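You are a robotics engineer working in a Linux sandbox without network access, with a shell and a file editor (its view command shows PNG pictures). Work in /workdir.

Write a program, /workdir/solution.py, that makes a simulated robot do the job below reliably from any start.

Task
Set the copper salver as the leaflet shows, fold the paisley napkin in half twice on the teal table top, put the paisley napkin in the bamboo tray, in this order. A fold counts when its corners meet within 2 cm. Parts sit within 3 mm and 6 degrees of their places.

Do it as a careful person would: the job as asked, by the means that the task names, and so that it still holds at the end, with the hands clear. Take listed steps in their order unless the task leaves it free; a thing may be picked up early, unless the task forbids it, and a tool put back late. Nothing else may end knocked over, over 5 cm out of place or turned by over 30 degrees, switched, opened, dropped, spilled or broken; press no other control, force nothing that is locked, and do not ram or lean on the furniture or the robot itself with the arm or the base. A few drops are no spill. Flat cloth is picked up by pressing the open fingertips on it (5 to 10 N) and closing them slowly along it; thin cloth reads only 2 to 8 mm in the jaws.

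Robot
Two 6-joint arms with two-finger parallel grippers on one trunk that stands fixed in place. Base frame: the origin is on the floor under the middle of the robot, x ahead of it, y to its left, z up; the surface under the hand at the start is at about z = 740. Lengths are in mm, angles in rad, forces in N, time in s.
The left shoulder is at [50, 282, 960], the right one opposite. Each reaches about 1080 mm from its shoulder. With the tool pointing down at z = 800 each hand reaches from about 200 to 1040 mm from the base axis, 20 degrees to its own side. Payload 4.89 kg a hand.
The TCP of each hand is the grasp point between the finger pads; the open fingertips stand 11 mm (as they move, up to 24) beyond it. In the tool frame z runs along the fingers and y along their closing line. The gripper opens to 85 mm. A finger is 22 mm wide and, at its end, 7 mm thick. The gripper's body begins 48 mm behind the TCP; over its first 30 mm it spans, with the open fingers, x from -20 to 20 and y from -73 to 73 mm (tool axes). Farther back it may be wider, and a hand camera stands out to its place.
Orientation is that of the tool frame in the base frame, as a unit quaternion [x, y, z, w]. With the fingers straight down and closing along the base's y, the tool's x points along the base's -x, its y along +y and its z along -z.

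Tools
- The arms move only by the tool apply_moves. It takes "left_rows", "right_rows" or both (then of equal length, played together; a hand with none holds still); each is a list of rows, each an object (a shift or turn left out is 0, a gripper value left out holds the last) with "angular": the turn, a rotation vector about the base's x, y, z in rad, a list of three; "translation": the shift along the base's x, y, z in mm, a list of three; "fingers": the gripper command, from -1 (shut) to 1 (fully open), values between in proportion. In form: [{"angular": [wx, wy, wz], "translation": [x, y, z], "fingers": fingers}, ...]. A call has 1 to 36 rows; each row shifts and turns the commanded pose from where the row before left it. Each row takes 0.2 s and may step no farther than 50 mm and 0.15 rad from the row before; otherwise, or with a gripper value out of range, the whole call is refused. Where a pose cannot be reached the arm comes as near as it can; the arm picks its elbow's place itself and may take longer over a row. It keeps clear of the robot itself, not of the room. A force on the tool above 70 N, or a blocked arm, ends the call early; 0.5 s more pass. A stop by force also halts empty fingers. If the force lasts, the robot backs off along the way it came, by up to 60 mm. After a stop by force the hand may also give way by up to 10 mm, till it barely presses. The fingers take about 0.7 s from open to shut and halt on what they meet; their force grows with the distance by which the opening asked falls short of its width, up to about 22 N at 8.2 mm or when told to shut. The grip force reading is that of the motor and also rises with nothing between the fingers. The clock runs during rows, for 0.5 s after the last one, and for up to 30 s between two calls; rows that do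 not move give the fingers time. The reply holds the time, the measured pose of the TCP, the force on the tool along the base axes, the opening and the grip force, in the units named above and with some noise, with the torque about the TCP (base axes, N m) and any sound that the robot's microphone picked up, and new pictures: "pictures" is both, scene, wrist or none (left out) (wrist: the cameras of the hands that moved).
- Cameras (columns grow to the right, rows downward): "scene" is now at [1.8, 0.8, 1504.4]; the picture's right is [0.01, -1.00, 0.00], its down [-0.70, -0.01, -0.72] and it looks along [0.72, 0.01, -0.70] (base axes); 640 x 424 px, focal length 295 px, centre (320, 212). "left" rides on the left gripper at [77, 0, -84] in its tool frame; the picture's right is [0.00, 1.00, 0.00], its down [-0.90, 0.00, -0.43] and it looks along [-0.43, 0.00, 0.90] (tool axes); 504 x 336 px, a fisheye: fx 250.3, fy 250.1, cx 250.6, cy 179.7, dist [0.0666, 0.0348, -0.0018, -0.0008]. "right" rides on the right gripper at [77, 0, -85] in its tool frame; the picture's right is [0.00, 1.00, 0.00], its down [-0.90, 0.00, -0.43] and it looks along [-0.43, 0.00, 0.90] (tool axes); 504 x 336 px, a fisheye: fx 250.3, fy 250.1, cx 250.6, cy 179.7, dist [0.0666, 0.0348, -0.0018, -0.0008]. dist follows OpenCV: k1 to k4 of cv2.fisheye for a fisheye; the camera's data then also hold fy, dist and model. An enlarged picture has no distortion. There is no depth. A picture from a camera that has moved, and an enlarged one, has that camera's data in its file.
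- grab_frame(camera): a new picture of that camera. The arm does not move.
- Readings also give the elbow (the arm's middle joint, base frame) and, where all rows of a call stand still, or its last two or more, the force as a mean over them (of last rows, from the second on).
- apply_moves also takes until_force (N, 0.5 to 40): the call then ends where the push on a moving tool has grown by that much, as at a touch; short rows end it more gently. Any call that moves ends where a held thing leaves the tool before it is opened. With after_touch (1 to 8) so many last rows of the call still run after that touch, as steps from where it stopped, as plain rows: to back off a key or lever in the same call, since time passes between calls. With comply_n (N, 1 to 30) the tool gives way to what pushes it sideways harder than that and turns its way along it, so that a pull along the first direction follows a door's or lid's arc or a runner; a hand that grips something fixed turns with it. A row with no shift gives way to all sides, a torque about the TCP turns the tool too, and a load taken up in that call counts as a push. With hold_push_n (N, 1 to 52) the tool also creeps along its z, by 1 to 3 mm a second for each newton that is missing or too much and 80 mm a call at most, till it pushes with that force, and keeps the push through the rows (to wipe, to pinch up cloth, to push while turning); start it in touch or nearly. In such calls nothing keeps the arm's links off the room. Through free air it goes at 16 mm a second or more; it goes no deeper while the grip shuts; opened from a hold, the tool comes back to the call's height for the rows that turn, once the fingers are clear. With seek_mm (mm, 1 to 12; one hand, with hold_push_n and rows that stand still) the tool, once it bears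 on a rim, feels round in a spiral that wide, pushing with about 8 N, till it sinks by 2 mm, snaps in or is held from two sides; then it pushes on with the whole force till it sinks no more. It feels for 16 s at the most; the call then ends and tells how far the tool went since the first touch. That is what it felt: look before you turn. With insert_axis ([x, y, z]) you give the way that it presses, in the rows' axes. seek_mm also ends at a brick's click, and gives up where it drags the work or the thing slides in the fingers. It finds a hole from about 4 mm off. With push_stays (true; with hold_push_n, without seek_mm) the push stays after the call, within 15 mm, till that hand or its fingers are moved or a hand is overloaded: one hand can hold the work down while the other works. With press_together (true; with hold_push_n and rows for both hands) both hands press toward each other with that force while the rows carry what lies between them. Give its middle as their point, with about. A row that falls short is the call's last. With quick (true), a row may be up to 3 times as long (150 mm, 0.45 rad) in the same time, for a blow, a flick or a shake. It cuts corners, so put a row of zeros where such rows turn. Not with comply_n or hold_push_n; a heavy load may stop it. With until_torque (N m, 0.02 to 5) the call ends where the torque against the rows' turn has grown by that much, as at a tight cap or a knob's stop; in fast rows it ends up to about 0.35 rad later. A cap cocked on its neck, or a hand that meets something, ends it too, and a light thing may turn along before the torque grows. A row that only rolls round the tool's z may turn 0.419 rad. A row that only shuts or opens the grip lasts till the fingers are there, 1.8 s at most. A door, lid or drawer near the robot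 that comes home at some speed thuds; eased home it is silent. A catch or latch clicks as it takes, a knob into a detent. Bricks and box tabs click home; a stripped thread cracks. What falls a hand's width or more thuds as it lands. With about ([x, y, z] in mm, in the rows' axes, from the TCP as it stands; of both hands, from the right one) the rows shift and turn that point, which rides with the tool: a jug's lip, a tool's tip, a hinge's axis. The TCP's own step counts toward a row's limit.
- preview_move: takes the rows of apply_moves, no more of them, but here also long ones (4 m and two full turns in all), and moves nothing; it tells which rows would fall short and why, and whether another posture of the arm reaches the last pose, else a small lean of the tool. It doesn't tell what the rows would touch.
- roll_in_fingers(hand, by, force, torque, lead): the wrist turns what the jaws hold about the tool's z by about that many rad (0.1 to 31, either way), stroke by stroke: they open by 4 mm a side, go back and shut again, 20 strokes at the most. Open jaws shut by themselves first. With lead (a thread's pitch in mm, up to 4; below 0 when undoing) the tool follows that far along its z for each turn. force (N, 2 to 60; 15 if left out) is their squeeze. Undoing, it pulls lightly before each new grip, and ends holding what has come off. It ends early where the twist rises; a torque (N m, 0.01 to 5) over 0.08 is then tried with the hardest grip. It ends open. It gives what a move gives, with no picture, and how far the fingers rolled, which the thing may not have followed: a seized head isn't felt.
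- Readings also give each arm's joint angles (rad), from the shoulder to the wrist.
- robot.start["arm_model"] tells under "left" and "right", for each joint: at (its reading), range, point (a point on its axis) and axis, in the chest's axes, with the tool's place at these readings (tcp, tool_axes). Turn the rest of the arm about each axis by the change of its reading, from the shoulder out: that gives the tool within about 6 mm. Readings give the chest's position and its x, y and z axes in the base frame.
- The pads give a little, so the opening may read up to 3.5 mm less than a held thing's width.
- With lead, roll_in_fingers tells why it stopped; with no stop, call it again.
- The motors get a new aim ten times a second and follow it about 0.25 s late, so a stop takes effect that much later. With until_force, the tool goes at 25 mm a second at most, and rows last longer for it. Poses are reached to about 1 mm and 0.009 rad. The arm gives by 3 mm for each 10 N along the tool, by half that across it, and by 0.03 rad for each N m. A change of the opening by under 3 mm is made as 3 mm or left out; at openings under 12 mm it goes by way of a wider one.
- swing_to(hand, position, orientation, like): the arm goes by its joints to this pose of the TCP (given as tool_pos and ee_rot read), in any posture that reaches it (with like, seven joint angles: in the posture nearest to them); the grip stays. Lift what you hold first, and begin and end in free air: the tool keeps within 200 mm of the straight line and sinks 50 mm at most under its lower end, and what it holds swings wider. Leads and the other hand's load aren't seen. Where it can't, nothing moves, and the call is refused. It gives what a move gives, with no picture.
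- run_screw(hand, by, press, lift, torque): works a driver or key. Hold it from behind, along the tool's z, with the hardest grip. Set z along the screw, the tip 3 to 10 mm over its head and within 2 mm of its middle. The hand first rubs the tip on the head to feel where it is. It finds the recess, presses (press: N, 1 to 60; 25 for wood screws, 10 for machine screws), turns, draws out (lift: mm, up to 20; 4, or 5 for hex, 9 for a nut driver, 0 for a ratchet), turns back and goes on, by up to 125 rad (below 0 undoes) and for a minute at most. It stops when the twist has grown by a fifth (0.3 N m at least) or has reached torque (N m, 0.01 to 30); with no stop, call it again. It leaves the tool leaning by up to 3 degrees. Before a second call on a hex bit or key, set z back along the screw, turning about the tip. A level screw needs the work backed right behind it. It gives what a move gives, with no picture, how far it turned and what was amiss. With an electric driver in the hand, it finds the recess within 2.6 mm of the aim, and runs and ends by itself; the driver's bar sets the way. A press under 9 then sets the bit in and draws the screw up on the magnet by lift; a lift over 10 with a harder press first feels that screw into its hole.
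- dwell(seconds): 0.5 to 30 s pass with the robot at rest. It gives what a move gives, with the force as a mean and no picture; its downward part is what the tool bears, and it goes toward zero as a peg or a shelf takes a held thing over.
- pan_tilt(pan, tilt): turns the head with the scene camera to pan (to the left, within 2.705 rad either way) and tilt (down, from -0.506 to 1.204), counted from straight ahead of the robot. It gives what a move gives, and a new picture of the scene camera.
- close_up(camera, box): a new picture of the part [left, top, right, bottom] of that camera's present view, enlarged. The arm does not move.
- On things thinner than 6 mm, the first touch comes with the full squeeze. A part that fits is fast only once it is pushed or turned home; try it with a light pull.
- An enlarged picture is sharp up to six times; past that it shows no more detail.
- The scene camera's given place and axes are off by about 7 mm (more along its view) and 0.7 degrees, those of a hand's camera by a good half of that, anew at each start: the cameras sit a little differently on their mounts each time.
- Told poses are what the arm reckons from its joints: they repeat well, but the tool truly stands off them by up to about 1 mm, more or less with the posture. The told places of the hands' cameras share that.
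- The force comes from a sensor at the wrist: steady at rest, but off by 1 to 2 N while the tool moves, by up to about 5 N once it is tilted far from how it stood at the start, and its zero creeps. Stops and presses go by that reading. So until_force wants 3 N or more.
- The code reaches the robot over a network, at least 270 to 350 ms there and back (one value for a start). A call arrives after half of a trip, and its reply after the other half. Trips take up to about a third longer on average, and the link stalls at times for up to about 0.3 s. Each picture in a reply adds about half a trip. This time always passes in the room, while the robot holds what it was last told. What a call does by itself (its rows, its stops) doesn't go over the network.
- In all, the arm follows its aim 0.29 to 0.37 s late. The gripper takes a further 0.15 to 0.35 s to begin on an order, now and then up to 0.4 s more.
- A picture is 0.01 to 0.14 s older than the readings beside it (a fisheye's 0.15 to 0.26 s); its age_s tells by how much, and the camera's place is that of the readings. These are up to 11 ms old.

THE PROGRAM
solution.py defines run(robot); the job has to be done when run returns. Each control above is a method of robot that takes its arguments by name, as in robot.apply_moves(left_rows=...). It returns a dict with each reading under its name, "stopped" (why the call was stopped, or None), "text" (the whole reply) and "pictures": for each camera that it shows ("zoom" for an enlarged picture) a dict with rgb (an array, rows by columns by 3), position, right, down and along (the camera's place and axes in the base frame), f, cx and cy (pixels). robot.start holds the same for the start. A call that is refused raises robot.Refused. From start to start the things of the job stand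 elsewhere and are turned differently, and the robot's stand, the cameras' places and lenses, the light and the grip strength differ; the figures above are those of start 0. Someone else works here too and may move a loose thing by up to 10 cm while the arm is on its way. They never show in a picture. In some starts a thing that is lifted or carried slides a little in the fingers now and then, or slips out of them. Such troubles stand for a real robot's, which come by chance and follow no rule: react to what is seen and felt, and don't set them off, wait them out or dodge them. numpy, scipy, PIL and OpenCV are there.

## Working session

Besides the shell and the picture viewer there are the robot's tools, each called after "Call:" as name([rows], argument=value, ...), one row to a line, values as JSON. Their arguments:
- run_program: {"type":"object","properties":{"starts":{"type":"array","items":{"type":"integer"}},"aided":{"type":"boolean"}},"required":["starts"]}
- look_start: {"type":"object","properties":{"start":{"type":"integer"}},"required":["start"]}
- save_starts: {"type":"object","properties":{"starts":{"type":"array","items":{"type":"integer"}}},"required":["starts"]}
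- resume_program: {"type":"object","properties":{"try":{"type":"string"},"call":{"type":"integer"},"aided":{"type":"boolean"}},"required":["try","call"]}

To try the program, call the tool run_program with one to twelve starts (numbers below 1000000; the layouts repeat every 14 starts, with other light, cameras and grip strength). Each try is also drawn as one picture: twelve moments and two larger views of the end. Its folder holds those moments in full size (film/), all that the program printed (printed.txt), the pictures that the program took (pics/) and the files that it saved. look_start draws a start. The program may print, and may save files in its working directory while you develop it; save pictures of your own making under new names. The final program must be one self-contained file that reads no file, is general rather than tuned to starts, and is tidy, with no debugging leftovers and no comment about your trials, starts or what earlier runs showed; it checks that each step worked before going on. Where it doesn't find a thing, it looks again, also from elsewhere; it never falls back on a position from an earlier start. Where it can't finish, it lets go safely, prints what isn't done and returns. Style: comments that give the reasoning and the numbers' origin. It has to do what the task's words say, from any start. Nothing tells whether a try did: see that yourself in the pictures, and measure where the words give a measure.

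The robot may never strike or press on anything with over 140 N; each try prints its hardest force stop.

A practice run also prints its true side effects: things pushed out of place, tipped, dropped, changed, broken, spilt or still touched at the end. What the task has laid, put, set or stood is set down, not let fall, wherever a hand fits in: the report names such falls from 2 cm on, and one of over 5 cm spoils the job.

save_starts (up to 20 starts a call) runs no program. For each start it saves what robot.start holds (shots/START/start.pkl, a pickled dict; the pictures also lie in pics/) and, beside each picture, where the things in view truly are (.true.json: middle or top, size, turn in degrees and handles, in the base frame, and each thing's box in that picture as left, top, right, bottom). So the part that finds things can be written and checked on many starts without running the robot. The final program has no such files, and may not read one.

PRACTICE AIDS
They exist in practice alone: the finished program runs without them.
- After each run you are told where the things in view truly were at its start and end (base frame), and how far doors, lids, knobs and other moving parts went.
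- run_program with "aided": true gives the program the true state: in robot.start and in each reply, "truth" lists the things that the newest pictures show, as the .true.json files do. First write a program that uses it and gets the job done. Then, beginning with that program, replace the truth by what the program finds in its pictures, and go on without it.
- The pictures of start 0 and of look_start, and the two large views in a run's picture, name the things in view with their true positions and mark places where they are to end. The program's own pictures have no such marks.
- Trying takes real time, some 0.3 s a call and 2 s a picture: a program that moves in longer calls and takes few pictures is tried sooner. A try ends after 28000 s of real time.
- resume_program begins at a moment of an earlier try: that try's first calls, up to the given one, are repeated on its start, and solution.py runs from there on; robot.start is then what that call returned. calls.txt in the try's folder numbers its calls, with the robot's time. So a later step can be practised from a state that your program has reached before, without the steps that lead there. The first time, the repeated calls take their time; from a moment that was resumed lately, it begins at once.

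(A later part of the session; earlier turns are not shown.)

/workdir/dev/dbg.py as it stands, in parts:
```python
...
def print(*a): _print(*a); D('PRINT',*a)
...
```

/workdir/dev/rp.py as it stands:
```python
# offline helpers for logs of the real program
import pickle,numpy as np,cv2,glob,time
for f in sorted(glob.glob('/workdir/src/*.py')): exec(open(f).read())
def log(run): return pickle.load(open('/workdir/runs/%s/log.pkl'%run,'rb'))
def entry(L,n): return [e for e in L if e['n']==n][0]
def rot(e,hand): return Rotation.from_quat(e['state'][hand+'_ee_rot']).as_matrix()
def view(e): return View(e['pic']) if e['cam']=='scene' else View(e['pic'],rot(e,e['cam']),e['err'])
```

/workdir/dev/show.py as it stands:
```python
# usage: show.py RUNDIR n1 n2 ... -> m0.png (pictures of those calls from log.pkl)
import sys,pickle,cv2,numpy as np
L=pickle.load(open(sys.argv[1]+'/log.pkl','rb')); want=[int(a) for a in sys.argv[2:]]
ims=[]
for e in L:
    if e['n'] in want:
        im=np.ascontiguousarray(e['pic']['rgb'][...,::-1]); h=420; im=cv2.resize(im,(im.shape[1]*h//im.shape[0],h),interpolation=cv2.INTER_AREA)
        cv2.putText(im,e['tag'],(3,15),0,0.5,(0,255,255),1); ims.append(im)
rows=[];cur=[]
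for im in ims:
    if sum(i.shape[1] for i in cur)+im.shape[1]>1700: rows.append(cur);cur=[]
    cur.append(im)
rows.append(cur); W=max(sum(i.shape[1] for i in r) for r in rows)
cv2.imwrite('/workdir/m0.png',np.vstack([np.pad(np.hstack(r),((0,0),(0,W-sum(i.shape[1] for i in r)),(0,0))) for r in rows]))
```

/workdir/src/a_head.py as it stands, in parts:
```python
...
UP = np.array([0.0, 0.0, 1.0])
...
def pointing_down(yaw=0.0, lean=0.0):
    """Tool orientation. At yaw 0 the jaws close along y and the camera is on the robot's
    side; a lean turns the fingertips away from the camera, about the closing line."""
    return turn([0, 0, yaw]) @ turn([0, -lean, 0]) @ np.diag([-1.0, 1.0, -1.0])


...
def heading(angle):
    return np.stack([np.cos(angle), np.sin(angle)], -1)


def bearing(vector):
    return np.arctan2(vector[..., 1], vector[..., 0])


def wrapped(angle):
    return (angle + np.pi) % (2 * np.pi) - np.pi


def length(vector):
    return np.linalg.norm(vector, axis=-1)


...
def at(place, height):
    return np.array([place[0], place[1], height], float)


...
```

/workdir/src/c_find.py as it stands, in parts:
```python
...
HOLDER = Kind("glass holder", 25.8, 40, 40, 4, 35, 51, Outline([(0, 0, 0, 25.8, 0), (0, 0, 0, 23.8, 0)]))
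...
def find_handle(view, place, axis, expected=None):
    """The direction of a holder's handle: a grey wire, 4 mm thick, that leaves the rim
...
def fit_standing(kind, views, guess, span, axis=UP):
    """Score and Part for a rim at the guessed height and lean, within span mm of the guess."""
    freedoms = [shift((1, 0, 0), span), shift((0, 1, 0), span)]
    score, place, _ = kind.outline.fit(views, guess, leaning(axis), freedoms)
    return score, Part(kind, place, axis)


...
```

Call:
run_program(starts=[1,2,3,4,5,6,8,9,10,11,12,13], aided=true)

```text
start 1: the program ran to its end; ended at 377 s after 191 calls; force stops 0; side effects: none; picture: runs/020_start1/film.png
truly, at the start (base frame, mm): glass holder middle [898.0, 386.0, 760.0], turned 142.0 degrees; guest glass middle [674.0, 375.0, 780.0], turned -159.0 degrees; glass holder middle [738.0, 134.0, 760.0], turned 89.0 degrees; guest glass middle [645.0, 181.0, 780.0], turned 70.0 degrees; sugar pot middle [747.0, 46.0, 760.0], turned -88.0 degrees; sugar pot lid middle [646.0, 69.0, 755.0], turned -104.0 degrees; paisley napkin middle [814.0, -178.0, 740.0], its own corners [[626.0, -13.0, 741.0], [652.0, -355.0, 741.0], [993.0, -336.0, 741.0], [966.0, 5.0, 741.0]], 100% lying open; teal table top top [963.0, -150.0, 740.0], turned -90.0 degrees; guest basket top [765.0, -528.0, 745.0], turned -79.0 degrees; copper salver middle [878.0, 180.0, 746.0], turned -90.0 degrees; bamboo tray middle [765.0, -528.0, 754.0], turned -79.0 degrees
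truly, at the end (base frame, mm): glass holder middle [847.0, 215.0, 764.0], turned -90.0 degrees; guest glass middle [848.0, 225.0, 794.0], turned -174.0 degrees; glass holder middle [846.0, 124.0, 764.0], turned -90.0 degrees; guest glass middle [846.0, 134.0, 794.0], turned 71.0 degrees; sugar pot middle [914.0, 180.0, 764.0], turned -73.0 degrees; sugar pot lid middle [914.0, 180.0, 792.0], turned -89.0 degrees; paisley napkin middle [814.0, -178.0, 740.0], its own corners [[626.0, -13.0, 741.0], [652.0, -355.0, 741.0], [993.0, -336.0, 741.0], [966.0, 5.0, 741.0]], 100% lying open; teal table top top [963.0, -150.0, 740.0], turned -90.0 degrees; guest basket top [765.0, -528.0, 745.0], turned -79.0 degrees; bamboo tray middle [765.0, -528.0, 754.0], turned -79.0 degrees

start 2: the program ran to its end; ended at 414 s after 219 calls; force stops 0; side effects: none; picture: runs/020_start2/film.png
truly, at the start (base frame, mm): glass holder middle [760.0, 402.0, 760.0], turned 39.0 degrees; guest glass middle [638.0, 257.0, 780.0], turned 109.0 degrees; glass holder middle [730.0, 264.0, 760.0], turned 115.0 degrees; guest glass middle [718.0, 495.0, 780.0], turned 66.0 degrees; sugar pot middle [729.0, 101.0, 760.0], turned -82.0 degrees; sugar pot lid middle [637.0, 122.0, 755.0], turned -25.0 degrees; paisley napkin middle [826.0, -108.0, 740.0], its own corners [[644.0, 64.0, 741.0], [658.0, -280.0, 741.0], [999.0, -272.0, 741.0], [985.0, 71.0, 741.0]], 100% lying open; teal table top top [963.0, -100.0, 740.0], turned -90.0 degrees; guest basket top [911.0, -446.0, 745.0], turned -105.0 degrees; copper salver middle [878.0, 230.0, 746.0], turned -90.0 degrees
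truly, at the end (base frame, mm): glass holder middle [847.0, 266.0, 764.0], turned -90.0 degrees; guest glass middle [846.0, 185.0, 794.0], turned 105.0 degrees; glass holder middle [846.0, 175.0, 764.0], turned -91.0 degrees; guest glass middle [847.0, 275.0, 794.0], turned 45.0 degrees; sugar pot middle [914.0, 229.0, 764.0], turned -72.0 degrees; sugar pot lid middle [915.0, 229.0, 792.0], turned -15.0 degrees; paisley napkin middle [826.0, -108.0, 740.0], its own corners [[644.0, 64.0, 741.0], [658.0, -280.0, 741.0], [999.0, -272.0, 741.0], [985.0, 71.0, 741.0]], 100% lying open; teal table top top [963.0, -100.0, 740.0], turned -90.0 degrees; guest basket top [911.0, -446.0, 745.0], turned -105.0 degrees
Again: the glass holder does not sit as it should

start 3: the program ran to its end; ended at 369 s after 192 calls; force stops 0; side effects: none; picture: runs/020_start3/film.png
truly, at the start (base frame, mm): glass holder middle [829.0, 556.0, 760.0], turned -104.0 degrees; guest glass middle [721.0, 548.0, 780.0], turned -74.0 degrees; glass holder middle [794.0, 395.0, 760.0], turned 116.0 degrees; guest glass middle [685.0, 387.0, 780.0], turned -90.0 degrees; sugar pot middle [790.0, 289.0, 760.0], turned -95.0 degrees; sugar pot lid middle [687.0, 315.0, 755.0], turned -89.0 degrees; paisley napkin middle [902.0, 22.0, 740.0], its own corners [[716.0, 190.0, 741.0], [738.0, -153.0, 741.0], [1079.0, -139.0, 741.0], [1057.0, 204.0, 741.0]], 100% lying open; teal table top top [1013.0, 50.0, 740.0], turned -90.0 degrees; guest basket top [794.0, -310.0, 745.0], turned -93.0 degrees; bamboo tray middle [794.0, -310.0, 754.0], turned -93.0 degrees
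truly, at the end (base frame, mm): glass holder middle [897.0, 416.0, 764.0], turned -91.0 degrees; guest glass middle [897.0, 426.0, 794.0], turned -89.0 degrees; glass holder middle [897.0, 325.0, 764.0], turned -92.0 degrees; guest glass middle [897.0, 334.0, 794.0], turned -96.0 degrees; sugar pot middle [965.0, 379.0, 764.0], turned -90.0 degrees; sugar pot lid middle [966.0, 379.0, 792.0], turned -80.0 degrees; paisley napkin middle [902.0, 22.0, 740.0], its own corners [[716.0, 190.0, 741.0], [738.0, -153.0, 741.0], [1079.0, -139.0, 741.0], [1057.0, 204.0, 741.0]], 100% lying open; teal table top top [1013.0, 50.0, 740.0], turned -90.0 degrees; guest basket top [794.0, -310.0, 745.0], turned -93.0 degrees

start 4: the program ran to its end; ended at 382 s after 193 calls; force stops 0; side effects: none; picture: runs/020_start4/film.png
truly, at the start (base frame, mm): glass holder middle [809.0, 417.0, 760.0], turned -174.0 degrees; guest glass middle [634.0, 338.0, 780.0], turned -35.0 degrees; glass holder middle [749.0, 235.0, 760.0], turned 101.0 degrees; guest glass middle [668.0, 218.0, 780.0], turned -112.0 degrees; sugar pot middle [744.0, 107.0, 760.0], turned 123.0 degrees; sugar pot lid middle [642.0, 70.0, 755.0], turned -75.0 degrees; paisley napkin middle [855.0, -157.0, 740.0], its own corners [[676.0, 18.0, 741.0], [684.0, -325.0, 741.0], [1025.0, -325.0, 741.0], [1018.0, 19.0, 741.0]], 100% lying open; teal table top top [963.0, -150.0, 740.0], turned -90.0 degrees; guest basket top [893.0, -513.0, 745.0], turned -103.0 degrees; copper salver middle [878.0, 180.0, 746.0], turned -90.0 degrees
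truly, at the end (base frame, mm): glass holder middle [847.0, 214.0, 764.0], turned -90.0 degrees; guest glass middle [847.0, 225.0, 794.0], turned -44.0 degrees; glass holder middle [847.0, 125.0, 764.0], turned -90.0 degrees; guest glass middle [847.0, 135.0, 794.0], turned -117.0 degrees; sugar pot middle [914.0, 180.0, 764.0], turned 128.0 degrees; sugar pot lid middle [915.0, 180.0, 792.0], turned -60.0 degrees; paisley napkin middle [855.0, -157.0, 740.0], its own corners [[676.0, 18.0, 741.0], [684.0, -325.0, 741.0], [1025.0, -325.0, 741.0], [1018.0, 19.0, 741.0]], 100% lying open; teal table top top [963.0, -150.0, 740.0], turned -90.0 degrees; guest basket top [893.0, -513.0, 745.0], turned -103.0 degrees

start 5: the program ran to its end; ended at 366 s after 193 calls; force stops 0; side effects: none; picture: runs/020_start5/film.png
truly, at the start (base frame, mm): glass holder middle [881.0, 468.0, 760.0], turned 50.0 degrees; guest glass middle [641.0, 350.0, 780.0], turned -92.0 degrees; glass holder middle [733.0, 305.0, 760.0], turned 88.0 degrees; guest glass middle [659.0, 516.0, 780.0], turned 135.0 degrees; sugar pot middle [742.0, 187.0, 760.0], turned -117.0 degrees; sugar pot lid middle [635.0, 200.0, 755.0], turned -88.0 degrees; paisley napkin middle [858.0, -87.0, 740.0], its own corners [[676.0, 85.0, 741.0], [690.0, -259.0, 741.0], [1031.0, -251.0, 741.0], [1017.0, 92.0, 741.0]], 100% lying open; teal table top top [963.0, -50.0, 740.0], turned -90.0 degrees; guest basket top [783.0, -419.0, 745.0], turned -91.0 degrees; copper salver middle [878.0, 280.0, 746.0], turned -90.0 degrees; bamboo tray middle [783.0, -419.0, 754.0], turned -91.0 degrees
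truly, at the end (base frame, mm): glass holder middle [848.0, 315.0, 764.0], turned -90.0 degrees; guest glass middle [847.0, 235.0, 794.0], turned -103.0 degrees; glass holder middle [846.0, 226.0, 764.0], turned -91.0 degrees; guest glass middle [848.0, 325.0, 794.0], turned 113.0 degrees; sugar pot middle [915.0, 279.0, 764.0], turned -104.0 degrees; sugar pot lid middle [916.0, 279.0, 792.0], turned -77.0 degrees; paisley napkin middle [858.0, -87.0, 740.0], its own corners [[676.0, 85.0, 741.0], [690.0, -259.0, 741.0], [1031.0, -251.0, 741.0], [1017.0, 92.0, 741.0]], 100% lying open; teal table top top [963.0, -50.0, 740.0], turned -90.0 degrees; guest basket top [783.0, -419.0, 745.0], turned -91.0 degrees; bamboo tray middle [783.0, -419.0, 754.0], turned -91.0 degrees

start 6: the program ran to its end; ended at 379 s after 191 calls; force stops 0; side effects: none; picture: runs/020_start6/film.png
truly, at the start (base frame, mm): glass holder middle [686.0, 448.0, 760.0], turned 107.0 degrees; guest glass middle [783.0, 547.0, 780.0], turned 114.0 degrees; glass holder middle [751.0, 348.0, 760.0], turned 87.0 degrees; guest glass middle [631.0, 284.0, 780.0], turned -144.0 degrees; sugar pot middle [748.0, 164.0, 760.0], turned -95.0 degrees; sugar pot lid middle [658.0, 193.0, 755.0], turned -97.0 degrees; paisley napkin middle [788.0, -70.0, 740.0], its own corners [[606.0, 102.0, 741.0], [620.0, -241.0, 741.0], [961.0, -235.0, 741.0], [947.0, 109.0, 741.0]], 100% lying open; teal table top top [963.0, -50.0, 740.0], turned -90.0 degrees; guest basket top [875.0, -435.0, 745.0], turned -82.0 degrees; copper salver middle [878.0, 280.0, 746.0], turned -90.0 degrees; bamboo tray middle [875.0, -435.0, 754.0], turned -82.0 degrees
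truly, at the end (base frame, mm): glass holder middle [847.0, 315.0, 764.0], turned -94.0 degrees; guest glass middle [847.0, 325.0, 794.0], turned 93.0 degrees; glass holder middle [847.0, 225.0, 764.0], turned -90.0 degrees; guest glass middle [848.0, 234.0, 794.0], turned -150.0 degrees; sugar pot middle [914.0, 279.0, 764.0], turned -85.0 degrees; sugar pot lid middle [914.0, 279.0, 792.0], turned -87.0 degrees; paisley napkin middle [788.0, -70.0, 740.0], its own corners [[606.0, 102.0, 741.0], [620.0, -241.0, 741.0], [961.0, -235.0, 741.0], [947.0, 109.0, 741.0]], 100% lying open; teal table top top [963.0, -50.0, 740.0], turned -90.0 degrees; guest basket top [875.0, -435.0, 745.0], turned -82.0 degrees

start 8: the program ran to its end; ended at 449 s after 233 calls; force stops 0; side effects: none; picture: runs/020_start8/film.png
truly, at the start (base frame, mm): glass holder middle [850.0, 386.0, 760.0], turned 134.0 degrees; guest glass middle [683.0, 355.0, 780.0], turned -88.0 degrees; glass holder middle [695.0, 191.0, 760.0], turned 89.0 degrees; guest glass middle [713.0, 88.0, 780.0], turned -1.0 degrees; sugar pot middle [605.0, 250.0, 760.0], turned -120.0 degrees; sugar pot lid middle [637.0, 105.0, 755.0], turned -88.0 degrees; paisley napkin middle [840.0, -158.0, 740.0], its own corners [[664.0, 20.0, 741.0], [666.0, -324.0, 741.0], [1007.0, -328.0, 741.0], [1005.0, 15.0, 741.0]], 100% lying open; teal table top top [963.0, -150.0, 740.0], turned -90.0 degrees; guest basket top [871.0, -462.0, 745.0], turned -90.0 degrees; copper salver middle [878.0, 180.0, 746.0], turned -90.0 degrees
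truly, at the end (base frame, mm): glass holder middle [847.0, 215.0, 764.0], turned -91.0 degrees; guest glass middle [848.0, 225.0, 794.0], turned -97.0 degrees; glass holder middle [845.0, 125.0, 764.0], turned -91.0 degrees; guest glass middle [846.0, 135.0, 794.0], turned 3.0 degrees; sugar pot middle [915.0, 180.0, 764.0], turned -120.0 degrees; sugar pot lid middle [915.0, 179.0, 792.0], turned -78.0 degrees; paisley napkin middle [840.0, -158.0, 740.0], its own corners [[664.0, 20.0, 741.0], [666.0, -324.0, 741.0], [1007.0, -328.0, 741.0], [1005.0, 15.0, 741.0]], 100% lying open; teal table top top [963.0, -150.0, 740.0], turned -90.0 degrees; guest basket top [871.0, -462.0, 745.0], turned -90.0 degrees
Again: the left hand ended 69 mm off its aim

start 9: the program ran to its end; ended at 375 s after 205 calls; force stops 0; side effects: none; picture: runs/020_start9/film.png
truly, at the start (base frame, mm): glass holder middle [867.0, 338.0, 760.0], turned 56.0 degrees; guest glass middle [669.0, 267.0, 780.0], turned -84.0 degrees; glass holder middle [750.0, 181.0, 760.0], turned 92.0 degrees; guest glass middle [653.0, 358.0, 780.0], turned 156.0 degrees; sugar pot middle [649.0, 180.0, 760.0], turned -82.0 degrees; sugar pot lid middle [650.0, 65.0, 755.0], turned 54.0 degrees; paisley napkin middle [851.0, -175.0, 740.0], its own corners [[683.0, 11.0, 741.0], [670.0, -333.0, 741.0], [1011.0, -353.0, 741.0], [1024.0, -9.0, 741.0]], 100% lying open; teal table top top [963.0, -150.0, 740.0], turned -90.0 degrees; guest basket top [839.0, -517.0, 745.0], turned -94.0 degrees; copper salver middle [878.0, 180.0, 746.0], turned -90.0 degrees
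truly, at the end (base frame, mm): glass holder middle [847.0, 216.0, 764.0], turned -91.0 degrees; guest glass middle [848.0, 134.0, 794.0], turned -89.0 degrees; glass holder middle [848.0, 125.0, 764.0], turned -90.0 degrees; guest glass middle [848.0, 226.0, 794.0], turned 145.0 degrees; sugar pot middle [915.0, 181.0, 764.0], turned -82.0 degrees; sugar pot lid middle [915.0, 181.0, 792.0], turned 70.0 degrees; paisley napkin middle [851.0, -175.0, 740.0], its own corners [[683.0, 11.0, 741.0], [670.0, -333.0, 741.0], [1011.0, -353.0, 741.0], [1024.0, -9.0, 741.0]], 100% lying open; teal table top top [963.0, -150.0, 740.0], turned -90.0 degrees; guest basket top [839.0, -517.0, 745.0], turned -94.0 degrees; bamboo tray middle [839.0, -517.0, 754.0], turned -94.0 degrees
Again: the sugar pot is no longer where it was seen

start 10: the program ran to its end; ended at 409 s after 228 calls; force stops 0; side effects: none; picture: runs/020_start10/film.png
truly, at the start (base frame, mm): glass holder middle [786.0, 558.0, 760.0], turned -169.0 degrees; guest glass middle [700.0, 456.0, 780.0], turned 104.0 degrees; glass holder middle [771.0, 351.0, 760.0], turned 91.0 degrees; guest glass middle [687.0, 372.0, 780.0], turned -85.0 degrees; sugar pot middle [767.0, 257.0, 760.0], turned 94.0 degrees; sugar pot lid middle [681.0, 287.0, 755.0], turned -115.0 degrees; paisley napkin middle [880.0, 20.0, 740.0], its own corners [[705.0, 199.0, 741.0], [705.0, -144.0, 741.0], [1046.0, -151.0, 741.0], [1046.0, 192.0, 741.0]], 100% lying open; teal table top top [1013.0, 50.0, 740.0], turned -90.0 degrees; guest basket top [913.0, -329.0, 745.0], turned -79.0 degrees; copper salver middle [928.0, 380.0, 746.0], turned -90.0 degrees
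truly, at the end (base frame, mm): glass holder middle [896.0, 415.0, 764.0], turned -91.0 degrees; guest glass middle [896.0, 424.0, 794.0], turned 100.0 degrees; glass holder middle [897.0, 325.0, 764.0], turned -91.0 degrees; guest glass middle [897.0, 335.0, 794.0], turned -89.0 degrees; sugar pot middle [965.0, 379.0, 764.0], turned 99.0 degrees; sugar pot lid middle [965.0, 379.0, 792.0], turned -110.0 degrees; paisley napkin middle [880.0, 20.0, 740.0], its own corners [[705.0, 199.0, 741.0], [705.0, -144.0, 741.0], [1046.0, -151.0, 741.0], [1046.0, 192.0, 741.0]], 100% lying open; teal table top top [1013.0, 50.0, 740.0], turned -90.0 degrees; guest basket top [913.0, -329.0, 745.0], turned -79.0 degrees
Again: the glass holder is no longer where it was seen

start 11: the program ran to its end; ended at 367 s after 191 calls; force stops 0; side effects: none; picture: runs/020_start11/film.png
truly, at the start (base frame, mm): glass holder middle [687.0, 423.0, 760.0], turned 91.0 degrees; guest glass middle [826.0, 379.0, 780.0], turned 127.0 degrees; glass holder middle [670.0, 179.0, 760.0], turned 77.0 degrees; guest glass middle [721.0, 315.0, 780.0], turned -89.0 degrees; sugar pot middle [735.0, 83.0, 760.0], turned -92.0 degrees; sugar pot lid middle [648.0, 69.0, 755.0], turned -90.0 degrees; paisley napkin middle [819.0, -131.0, 740.0], its own corners [[630.0, 33.0, 741.0], [658.0, -309.0, 741.0], [999.0, -288.0, 741.0], [971.0, 54.0, 741.0]], 100% lying open; teal table top top [963.0, -150.0, 740.0], turned -90.0 degrees; guest basket top [791.0, -551.0, 745.0], turned -100.0 degrees; copper salver middle [878.0, 180.0, 746.0], turned -90.0 degrees; bamboo tray middle [791.0, -551.0, 754.0], turned -100.0 degrees
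truly, at the end (base frame, mm): glass holder middle [847.0, 216.0, 764.0], turned -91.0 degrees; guest glass middle [848.0, 226.0, 794.0], turned 115.0 degrees; glass holder middle [846.0, 126.0, 764.0], turned -93.0 degrees; guest glass middle [847.0, 135.0, 794.0], turned -104.0 degrees; sugar pot middle [915.0, 179.0, 764.0], turned -81.0 degrees; sugar pot lid middle [915.0, 179.0, 792.0], turned -76.0 degrees; paisley napkin middle [819.0, -131.0, 740.0], its own corners [[630.0, 33.0, 741.0], [658.0, -309.0, 741.0], [999.0, -288.0, 741.0], [971.0, 54.0, 741.0]], 100% lying open; teal table top top [963.0, -150.0, 740.0], turned -90.0 degrees; guest basket top [791.0, -551.0, 745.0], turned -100.0 degrees; bamboo tray middle [791.0, -551.0, 754.0], turned -100.0 degrees

start 12: the program ran to its end; ended at 362 s after 194 calls; force stops 0; side effects: none; picture: runs/020_start12/film.png
truly, at the start (base frame, mm): glass holder middle [813.0, 332.0, 760.0], turned 154.0 degrees; guest glass middle [792.0, 436.0, 780.0], turned 169.0 degrees; glass holder middle [735.0, 219.0, 760.0], turned 89.0 degrees; guest glass middle [645.0, 157.0, 780.0], turned -143.0 degrees; sugar pot middle [738.0, 95.0, 760.0], turned 10.0 degrees; sugar pot lid middle [688.0, 311.0, 755.0], turned 112.0 degrees; paisley napkin middle [854.0, -165.0, 740.0], its own corners [[674.0, 9.0, 741.0], [683.0, -334.0, 741.0], [1025.0, -332.0, 741.0], [1016.0, 11.0, 741.0]], 100% lying open; teal table top top [963.0, -150.0, 740.0], turned -90.0 degrees; guest basket top [831.0, -522.0, 745.0], turned -110.0 degrees; bamboo tray middle [831.0, -522.0, 754.0], turned -110.0 degrees; copper salver middle [878.0, 180.0, 746.0], turned -90.0 degrees
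truly, at the end (base frame, mm): glass holder middle [847.0, 215.0, 764.0], turned -92.0 degrees; guest glass middle [847.0, 225.0, 794.0], turned 154.0 degrees; glass holder middle [846.0, 126.0, 764.0], turned -90.0 degrees; guest glass middle [846.0, 135.0, 794.0], turned -144.0 degrees; sugar pot middle [915.0, 180.0, 764.0], turned 20.0 degrees; sugar pot lid middle [915.0, 180.0, 792.0], turned 105.0 degrees; paisley napkin middle [854.0, -165.0, 740.0], its own corners [[674.0, 9.0, 741.0], [683.0, -334.0, 741.0], [1025.0, -332.0, 741.0], [1016.0, 11.0, 741.0]], 100% lying open; teal table top top [963.0, -150.0, 740.0], turned -90.0 degrees; guest basket top [831.0, -522.0, 745.0], turned -110.0 degrees; bamboo tray middle [831.0, -522.0, 754.0], turned -110.0 degrees

start 13: the program crashed; ended at 585 s after 309 calls; force stops 0; side effects: none; picture: runs/020_start13/film.png
truly, at the start (base frame, mm): glass holder middle [893.0, 524.0, 760.0], turned 155.0 degrees; guest glass middle [688.0, 351.0, 780.0], turned -88.0 degrees; glass holder middle [792.0, 409.0, 760.0], turned 171.0 degrees; guest glass middle [730.0, 264.0, 780.0], turned 105.0 degrees; sugar pot middle [788.0, 170.0, 760.0], turned -106.0 degrees; sugar pot lid middle [697.0, 166.0, 755.0], turned -118.0 degrees; paisley napkin middle [889.0, -87.0, 740.0], its own corners [[711.0, 89.0, 741.0], [717.0, -254.0, 741.0], [1058.0, -255.0, 741.0], [1052.0, 88.0, 741.0]], 100% lying open; teal table top top [1013.0, -50.0, 740.0], turned -90.0 degrees; guest basket top [930.0, -466.0, 745.0], turned -95.0 degrees
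truly, at the end (base frame, mm): glass holder middle [893.0, 524.0, 760.0], turned 155.0 degrees; guest glass middle [688.0, 351.0, 780.0], turned -88.0 degrees; glass holder middle [792.0, 409.0, 760.0], turned 171.0 degrees; guest glass middle [730.0, 264.0, 780.0], turned 105.0 degrees; sugar pot middle [959.0, 279.0, 767.0], turned -95.0 degrees; sugar pot lid middle [697.0, 166.0, 755.0], turned -118.0 degrees; paisley napkin middle [889.0, -87.0, 740.0], its own corners [[711.0, 89.0, 741.0], [717.0, -254.0, 741.0], [1058.0, -255.0, 741.0], [1052.0, 88.0, 741.0]], 100% lying open; teal table top top [1013.0, -50.0, 740.0], turned -90.0 degrees; guest basket top [930.0, -466.0, 745.0], turned -95.0 degrees; copper salver middle [928.0, 280.0, 746.0], turned -90.0 degrees; tea leaflet middle [1236.0, 246.0, 873.0], turned -82.0 degrees
Again: the sugar pot does not go into its seat
Again: the sugar pot is no longer where it was seen
Again: the sugar pot is no longer where it was seen
Again: the sugar pot is no longer where it was seen
Again: the sugar pot is no longer where it was seen
Again: no loose sugar pot was found
Again: the sugar pot is no longer where it was seen
Again: no loose sugar pot was found
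Traceback (most recent call last):
  File "solution.py", line 1183, in run
    try: _run(Spy(robot))
         ~~~~^^^^^^^^^^^^
  File "solution.py", line 1123, in run
    tea.set_all()
    ~~~~~~~~~~~^^
  File "solution.py", line 1067, in set_all
    self.set_part(POT, POT_RING)
    ~~~~~~~~~~~~~^^^^^^^^^^^^^^^
  File "solution.py", line 1063, in set_part
    raise Trouble(problem)
<run_path>.Trouble: no loose sugar pot was found
```

```bash
cd /workdir; head -75 runs/020_start13/dbg.txt | cut -c1-150; echo; grep -B6 -A3 "PRINT" runs/020_start8/dbg.txt | cut -c1-170; echo;  grep -B9 -A3 "PRINT" runs/020_start2/dbg.txt | cut -c1-170
```

```text
calib left [ 0.07 -3.05 -4.41  0.38 -6.19  2.31]
20 fit_salver measure_salver 0.45 [928.5 284.2] -0.29 ERR [0.5 4.2]
20 fit_salver seek_salver 0.82 [928.5 279.4] -0.29 ERR [ 0.5 -0.6]
40 fit_leaning examine glass 0.52 [689.2  350.89 821.95] tilt 0.61 ERR [ 1.2  -0.11  1.95] 0 cpu 3.6
40 fit_standing examine glass 0.31 [688.6 351.4 826. ] tilt 0. ERR [0.6 0.4 6. ] 0 cpu 0.1
40 survey lid [698.  164.4] None glass [730.  262.4] None glass holder [903.  519.4] 155 glass holder [802.  406.4] 170 sugar pot [788.  170.4] None g
40 grip [-0.17  0.15] [-0.    0.15]
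42 fit_standing recheck sugar pot 0.64 [789.3 169.1 780. ] tilt 0. ERR [ 1.3 -0.9  0. ] 0 cpu 0.1
44 fit_standing recheck sugar pot 0.5 [789.7 169.4 780. ] tilt 0. ERR [ 1.7 -0.6  0. ] 0 cpu 0.1
47 fit_standing recheck sugar pot 0.52 [789.2 169.1 780. ] tilt 0. ERR [ 1.2 -0.9  0. ] 0 cpu 0.1
49 carry 42 42 42 42 42 42
51 fit_salver follow_salver 0.32 [921.5 279.3] -0.14 ERR [-6.5 -0.7]
52 fit_held measure_held sugar pot 0.58 [964.09 278.84 821.7 ] tilt 0.47 ERR [ 1.09 -0.16  0.7 ] 0 cpu 0.5
53 aligned [ 0.16 -0.46 37.41] [0. 0.]
54 fit_held measure_held sugar pot 0.57 [958.03 278.74 822.11] tilt 0.47 ERR [ 1.03 -0.26  1.11] 0 cpu 0.4
55 aligned [ 0.38 -0.06 38.51] [0. 0.]
58 fit_held measure_held sugar pot 0.53 [957.73 279.24 788.2 ] tilt 1.69 ERR [ 0.73 -0.76 -0.8 ] 0 cpu 0.4
60 fit_salver follow_salver 0.23 [926.3 279.6] -0.72 ERR [-1.7 -0.4]
60 fit_salver seek_salver 0.23 [936.7 279.7] -0.43 ERR [ 8.7 -0.3]
61 fit_held measure_held sugar pot 0.53 [957.43 279.44 797.2 ] tilt 2.13 ERR [ 1.43 -0.56  0.2 ] 0 cpu 0.6
62 aligned [-0.36  0.26 12.77] [0. 0.]
65 fit_held measure_held sugar pot 0.55 [957.33 279.38 789.57] tilt 0.34 ERR [ 0.33 -0.62  0.57] 2 cpu 0.5
67 fit_salver follow_salver 0.19 [920.7 278.3] -0.29 ERR [-7.3 -1.7]
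67 fit_salver seek_salver 0.21 [929.5 278.2] 0. ERR [ 1.5 -1.8]
68 fit_held measure_held sugar pot 0.54 [957.13 279.18 796.67] tilt 0.72 ERR [ 0.13 -0.82 -0.33] 2 cpu 0.6
69 aligned [ 2.16  0.46 12.37] [1.8 0. ]
72 fit_held measure_held sugar pot 0.54 [960.32 279.38 787.16] tilt 0.82 ERR [ 0.32 -0.62  0.16] 2 cpu 0.5
74 fit_salver follow_salver 0.2 [921.2 278.1] -0.36 ERR [-6.8 -1.9]
74 fit_salver seek_salver 0.22 [932.5 278.2] -0.07 ERR [ 4.5 -1.8]
75 fit_held measure_held sugar pot 0.53 [959.43 279.38 797.27] tilt 0.72 ERR [ 0.43 -0.62  0.27] 2 cpu 0.5
76 aligned [-1.14  0.55 13.37] [-1.78  0.25]
79 fit_held measure_held sugar pot 0.54 [955.83 279.29 789.17] tilt 0.68 ERR [-0.17 -0.71  0.17] 2 cpu 0.4
81 fit_salver follow_salver 0.2 [929.6 278.9] 0.64 ERR [ 1.6 -1.1]
81 fit_salver seek_salver 0.2 [945.9 278.5] 0. ERR [17.9 -1.5]
82 fit_held measure_held sugar pot 0.57 [955.62 279.69 797.66] tilt 2.16 ERR [-0.38 -0.31  0.66] 2 cpu 0.6
83 aligned [ 0.4   1.85 13.5 ] [0.13 1.8 ]
86 fit_held measure_held sugar pot 0.54 [958.05 280.62 788.6 ] tilt 1.86 ERR [ 1.05 -0.38  0.6 ] 0 cpu 0.5
88 fit_salver follow_salver 0.19 [926.4 278.6] 0. ERR [-1.6 -1.4]
88 fit_salver seek_salver 0.21 [943.  278.6] 0.07 ERR [15.  -1.4]
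89 fit_held measure_held sugar pot 0.54 [958.04 280.72 796.5 ] tilt 1.75 ERR [ 1.04 -0.28  0.5 ] 0 cpu 0.5
90 aligned [-1.48 -1.74 12.82] [-0.38 -1.76]
93 fit_held measure_held sugar pot 0.54 [957.25 277.52 788.6 ] tilt 1.86 ERR [ 0.25 -0.48  0.6 ] 0 cpu 0.5
95 fit_salver follow_salver 0.2 [926.1 278.1] -0.72 ERR [-1.9 -1.9]
95 fit_salver seek_salver 0.21 [942.7 278.2] -0.21 ERR [14.7 -1.8]
96 fit_held measure_held sugar pot 0.54 [957.14 277.42 797.  ] tilt 1.75 ERR [ 1.14 -0.58 -0.  ] 0 cpu 0.4
97 aligned [ 0.02  1.56 12.22] [1.25 1.29]
100 fit_held measure_held sugar pot 0.54 [958.64 280.42 788.5 ] tilt 1.75 ERR [ 0.64 -0.58  0.5 ] 0 cpu 0.4
102 fit_salver follow_salver 0.21 [927.  279.8] -0.07 ERR [-1.  -0.2]
102 fit_salver seek_salver 0.21 [943.3 278.8] 0.29 ERR [15.3 -1.2]
103 fit_held measure_held sugar pot 0.54 [958.44 280.42 796.4 ] tilt 1.75 ERR [ 0.44 -0.58  0.4 ] 0 cpu 0.6
104 aligned [-2.18 -1.24 12.82] [-1.31 -1.24]
107 fit_held measure_held sugar pot 0.54 [956.44 277.92 788.5 ] tilt 1.75 ERR [ 0.44 -1.08  0.5 ] 0 cpu 0.6
109 fit_salver follow_salver 0.2 [925.4 280.5] 0.36 ERR [-2.6  0.5]
109 fit_salver seek_salver 0.21 [936.1 278.4] -0.07 ERR [ 8.1 -1.6]
110 fit_held measure_held sugar pot 0.54 [956.64 277.92 796.9 ] tilt 1.75 ERR [ 0.64 -1.08 -0.1 ] 0 cpu 0.5
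111 aligned [-2.58  1.56 12.42] [-1.2   1.34]
114 fit_held measure_held sugar pot 0.56 [956.34 280.72 789.3 ] tilt 0.11 ERR [ 1.34 -0.28  1.3 ] 0 cpu 0.5
116 fit_salver follow_salver 0.21 [923.8 280.3] 0. ERR [-4.2  0.3]
116 fit_salver seek_salver 0.22 [934.7 279.4] -1.15 ERR [ 6.7 -0.6]
117 fit_held measure_held sugar pot 0.56 [956.44 280.82 796.4 ] tilt 0.11 ERR [ 0.44 -0.18  0.4 ] 0 cpu 0.4
118 aligned [ 0.4  -1.25 12.3 ] [ 1.28 -1.27]
121 fit_held measure_held sugar pot 0.53 [958.44 277.92 788.5 ] tilt 1.75 ERR [ 0.44 -0.08  0.5 ] 0 cpu 0.5
PRINT Again: the sugar pot does not go into its seat
127 fit_salver measure_salver 0.75 [928.8 279. ] -0.43 ERR [ 0.8 -1. ]
127 fit_salver seek_salver 0.75 [928.8 279. ] -0.43 ERR [ 0.8 -1. ]
147 fit_leaning examine sugar pot 0.36 [901.6  518.49 771.75] tilt 20.54 ERR [-57.4  239.49 -15.25] 6 cpu 1.9
147 fit_standing examine sugar pot 0.03 [918.  468.1 786. ] tilt 0. ERR [-41.  189.1  -1. ] 6 cpu 0.1
147 survey lid [698. 165.] None glass [731. 263.] None glass holder [903. 519.] 155 glass holder [802. 407.] 171 glass [944. 279.] None sugar pot [901
147 grip [-2.62  0.23] [-0.09  0.15]
149 fit_standing recheck sugar pot 0.29 [899.7  517.09 771.75] tilt 20.54 ERR [-59.3  238.09 -15.25] 6 cpu 0.2
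PRINT Again: the sugar pot is no longer where it was seen
153 fit_salver measure_salver 0.75 [929.1 278.8] -0.5 ERR [ 1.1 -1.2]
153 fit_salver seek_salver 0.75 [929.1 278.8] -0.5 ERR [ 1.1 -1.2]
173 fit_leaning examine glass 0.5 [689.4  350.69 821.2 ] tilt 1.36 ERR [ 1.4  -0.31  1.2 ] 0 cpu 5.3
173 fit_standing examine glass 0.33 [688.9 349.5 826. ] tilt 0. ERR [ 0.9 -1.5  6. ] 0 cpu 0.2

51 fit_salver follow_salver 0.55 [878.7 180.3] -0. ERR [0.7 0.3]
52 fit_held measure_held sugar pot 0.55 [913.84 179.92 824.97] tilt 7.23 ERR [ 0.84  0.92 -0.03] 9 cpu 0.6
53 aligned [ 0.11  0.34 41.76] [0. 0.]
54 fit_held measure_held sugar pot 0.58 [913.83 179.98 825.86] tilt 2.41 ERR [ 0.83  0.98 -0.14] 2 cpu 0.5
55 aligned [-0.11  0.44 41.49] [0. 0.]
57 put [-0.71  0.84  0.29] True
PRINT Again: the left hand ended 69 mm off its aim
62 fit_salver measure_salver 0.75 [879.6 180.1] -0.14 ERR [1.6 0.1]
62 fit_salver seek_salver 0.75 [879.6 180.1] -0.14 ERR [1.6 0.1]
68 survey lid [639.  105.1] None glass [684.  355.1] None glass holder [696.  181.1] 89 glass holder [858.  379.1] 135 glass [714.   88.1] None sugar pot [912.  180.1] No

95 fit_salver follow_salver 0.44 [878.4 228.4] 0. ERR [ 0.4 -1.6]
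96 fit_held measure_held glass holder 0.55 [844.55 183.51 821.5 ] tilt 0.31 ERR [-0.61  0.21 -0.5 ] 0 cpu 0.3
97 aligned [-0.17  0.24 37.2 ] [0. 0.]
99 put [0.23 0.24 0.2 ] True
103 fit_salver measure_salver 0.72 [878.2 229.4] -0.43 ERR [ 0.2 -0.6]
103 fit_salver seek_salver 0.72 [878.1 229.4] -0.29 ERR [ 0.1 -0.6]
104 fit_standing inspect glass holder 0.74 [845.88 184.36 784.  ] tilt 0. ERR [0.31 0.42 0.  ] 0 cpu 0.1
110 fit_leaning examine glass holder 0.59 [845.78 184.5  784.75] tilt 0. ERR [0.22 0.56 0.75] 0 cpu 2.1
110 fit_standing examine glass holder 0.52 [845.98 184.56 784.  ] tilt 0. ERR [0.41 0.62 0.  ] 0 cpu 0.2
PRINT Again: the glass holder does not sit as it should
112 fit_standing recheck glass holder 0.58 [845.88 184.2  784.75] tilt 0. ERR [0.32 0.26 0.75] 0 cpu 0.1
112 grip [-1.92  0.  ] [-1.65  0.  ]
114 fit_standing recheck glass holder 0.82 [845.98 183.9  784.75] tilt 0. ERR [ 0.42 -0.04  0.75] 0 cpu 0.2
```

```bash
cd /workdir; sed -n 56,62p runs/020_start8/calls.txt | cut -c1-330; python3 - <<'E'
exec(open('/workdir/dev/rp.py').read())
for s in (1,2,3,4,5,6,8,9,10,11,12):
    L=log('020_start%d'%s); out=[]
    for e in L:
        if e['cam']!='left' or not e['truth']: continue
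        tp=np.array(e['state']['left_tool_pos']); R=rot(e,'left')
        hs=[t for t in e['truth'] if t['name']=='glass holder' and length(np.array(t['centre'][:2])-tp[:2])<16 and abs(tp[2]-t['centre'][2]-15)<14]
        if hs:
            t=hs[0]; a=np.radians(t['yaw']); rel=np.degrees(wrapped(a-bearing(-R[:,0])))
            p=np.array(t['centre'])+[0,0,20]; p[:2]-=9.3*heading(a)
            sc,part=fit_standing(HOLDER,[view(e)],p,3)
            h=find_handle(view(e),part.place,UP,at(heading(a),0))
            out.append('%s %.0f/%s'%(e['tag'].split('/')[-1][:4],rel,'-' if h is None else '%+.1f'%np.degrees(wrapped(bearing(h)-a))))
    print(s,' | '.join(out))
E
```

```text
56 107.9 s apply_moves
57 111.2 s apply_moves
58 113.4 s apply_moves
59 115.4 s apply_moves
60 117.3 s apply_moves
61 119.3 s apply_moves
62 119.7 s grab_frame
1 rech -176/+0.0 | foll -176/+0.0 | meas -176/-0.5 | rech 177/+1.5 | foll 177/-0.5 | meas 177/-0.5
2 rech 165/+4.5 | foll 165/- | meas 165/+15.5 | rech 4/+1.0 | foll 4/+0.0 | meas 4/+0.0 | rech -11/+0.0 | foll -12/-0.5 | meas -12/+0.0
3 rech -174/-0.5 | foll -174/+0.0 | meas -174/+0.0 | meas -174/+0.0 | rech -4/+1.0 | foll -6/+0.5 | meas -6/+0.5
4 rech 141/+0.5 | foll 141/+0.5 | meas 141/+0.5 | rech 176/-0.0 | foll 175/+0.0 | meas 175/+0.0
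5 rech 3/+0.0 | foll 3/+0.0 | meas 3/+0.5 | rech -5/+0.0 | foll -9/-0.5 | meas -9/+0.0
6 rech 2/+0.0 | foll 2/+0.0 | meas 2/+0.0 | rech 172/+0.5 | foll 172/+0.0 | meas 172/+0.0
8 rech 4/-0.5 | foll 5/- | meas 5/+0.0 | rech 174/+0.5 | foll 174/+0.0 | meas 174/+0.0
9 rech -178/+0.5 | foll -177/-1.0 | meas -177/-1.0 | rech -4/-0.5 | foll -4/+0.0 | meas -4/+0.5
10 rech 156/+0.0 | foll 156/- | meas 156/- | rech 172/+3.0 | foll 172/+0.0 | meas 172/+0.0 | meas 171/+0.5 | foll 171/+1.0 | meas 171/+1.0 | meas 171/+0.5 | foll 171/+1.0 | meas 171/+1.0 | meas 172/+0.5 | foll 172/+0.5 | meas 172/+0.5
11 rech 2/+0.0 | foll 2/- | meas 2/+2.0 | rech -4/+0.0 | foll -4/+0.0 | meas -4/-
12 rech 4/+0.0 | foll 7/+0.0 | meas 7/+0.5 | rech 174/+1.0 | foll 174/+0.5 | meas 174/+0.5
```

```bash
cd /workdir; python3 dev/show.py runs/020_start13 20 22 24 26 51 127; grep -h "follow_salver" runs/020_start*/dbg.txt runs/019*/dbg.txt | grep -v start13 | awk '{print $4}' | sort | awk '{printf "%s ",$1}' | cut -c1-600
```

```text
0.19 0.19 0.2 0.2 0.2 0.2 0.21 0.21 0.23 0.25 0.26 0.26 0.3 0.3 0.31 0.32 0.33 0.33 0.33 0.33 0.33 0.33 0.34 0.34 0.35 0.37 0.38 0.39 0.41 0.41 0.42 0.43 0.44 0.44 0.44 0.44 0.45 0.45 0.45 0.45 0.46 0.47 0.48 0.48 0.49 0.49 0.5 0.5 0.51 0.51 0.51 0.51 0.52 0.52 0.53 0.54 0.54 0.54 0.54 0.55 0.55 0.55 0.55 0.56 0.56 0.56 0.56 0.57 0.57 0.58 0.58 0.58 0.58 0.58 0.58 0.59 0.59 0.59 0.59 0.59 0.59 0.6 0.6 0.6 0.6 0.6 0.6 0.61 0.61 0.62 0.62 0.62 0.63 0.64 0.65 
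```

View /workdir/m0.png

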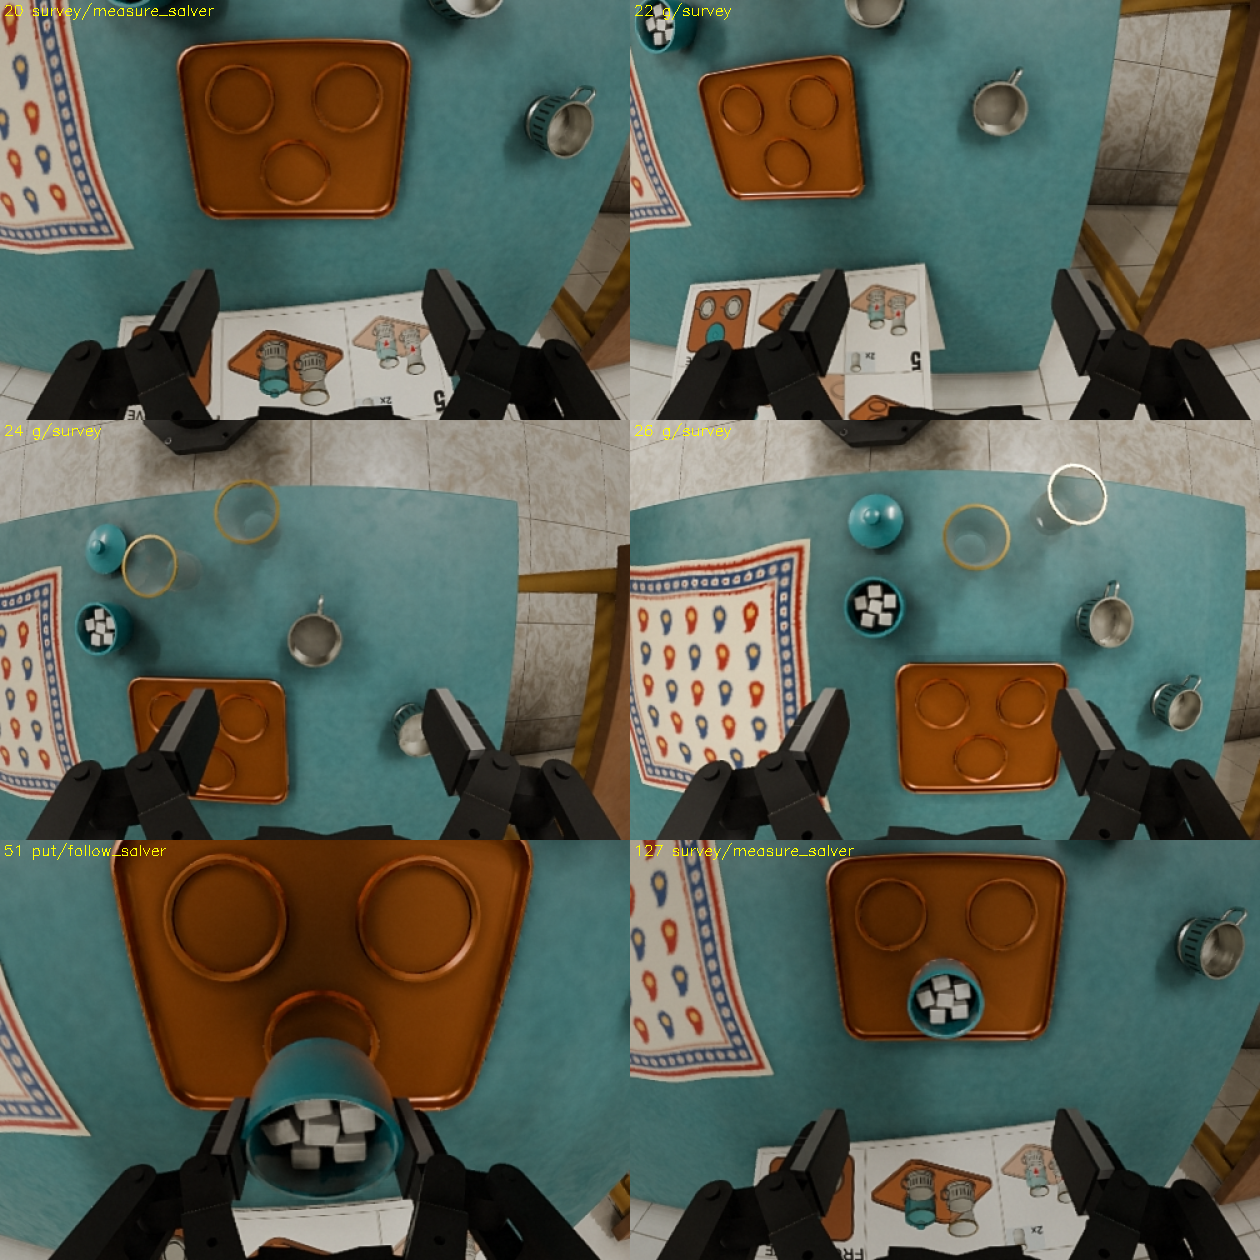

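```bash
cd /workdir; python3 - <<'E'
exec(open('/workdir/dev/rp.py').read())
L=log('020_start8')
for e in L:
    if 40<e['n']<66: print(e['tag'],e['state']['left_tool_pos'],np.round(Rotation.from_matrix(rot(e,'left')@pointing_down().T).as_rotvec(),2),e['state']['left_joint angles'])
for s in (6,11):
  L=log('020_start%d'%s); last=None
  for e in L:
    hs=[(round(t['centre'][1]),t['yaw']) for t in e['truth'] or [] if t['name']=='glass holder' and abs(t['centre'][0]-847)<6]
    if hs and hs!=last: print(s,e['tag'],hs); last=hs
E
grep -n "grip\|carry" runs/020_start8/dbg.txt | head -4; head -c 1500 runs/020_start8/printed.txt; ls runs/020_start8
```

```text
42 take/recheck [605.3, 250.5, 880.0] [0.05 0.15 0.  ] [0.082, 0.407, 0.0, 1.747, 2.002, 1.611, 0.087]
44 take/recheck [611.8, 249.0, 812.4] [0.05 0.15 0.  ] [0.084, 0.52, 0.0, 1.782, 2.147, 1.611, 0.089]
47 take/recheck [607.1, 247.2, 771.9] [0.05 0.15 0.  ] [0.087, 0.583, 0.0, 1.817, 2.244, 1.611, 0.093]
51 put/follow_salver [914.3, 179.4, 817.0] [-0. -0.  0.] [0.122, 1.162, 0.0, 0.586, 1.754, 1.567, 0.122]
52 put/measure_held [914.3, 179.4, 817.0] [-0. -0.  0.] [0.122, 1.162, 0.0, 0.586, 1.754, 1.567, 0.122]
54 put/measure_held [914.9, 179.4, 817.8] [0.   0.12 0.  ] [0.119, 1.358, 0.0, 0.161, 1.4, 1.557, 0.119]
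62 survey/measure_salver [919.5, 181.0, 929.5] [-0.  -0.1  0. ] [0.124, 1.047, 0.0, 0.555, 1.696, 1.581, 0.124]
64 g/survey [847.9, 369.5, 966.9] [-0.    0.29  0.  ] [-0.098, 1.026, 0.0, 0.424, 1.161, 1.597, -0.096]
6 95 put/follow_salver [(225, -90.0)]
6 96 put/measure_held [(226, -90.0)]
6 103 inspect/measure_salver [(225, -90.0)]
6 125 put/follow_salver [(313, -92.0), (225, -90.0)]
6 133 inspect/measure_salver [(315, -94.0), (225, -90.0)]
11 95 put/follow_salver [(124, -91.0)]
11 103 inspect/measure_salver [(126, -93.0)]
11 125 put/follow_salver [(216, -90.0), (126, -93.0)]
11 133 inspect/measure_salver [(216, -91.0), (126, -93.0)]
7:40 grip [0.   0.16] [-0.  0.]
11:49 carry 46 46 46 45 45 44 43 43
22:68 grip [-0.  0.] [-0.  0.]
26:77 carry 41
Again: the left hand ended 69 mm off its aim
calls.txt
dbg.txt
film
film.png
log.pkl
pics
printed.txt
solution.py
```

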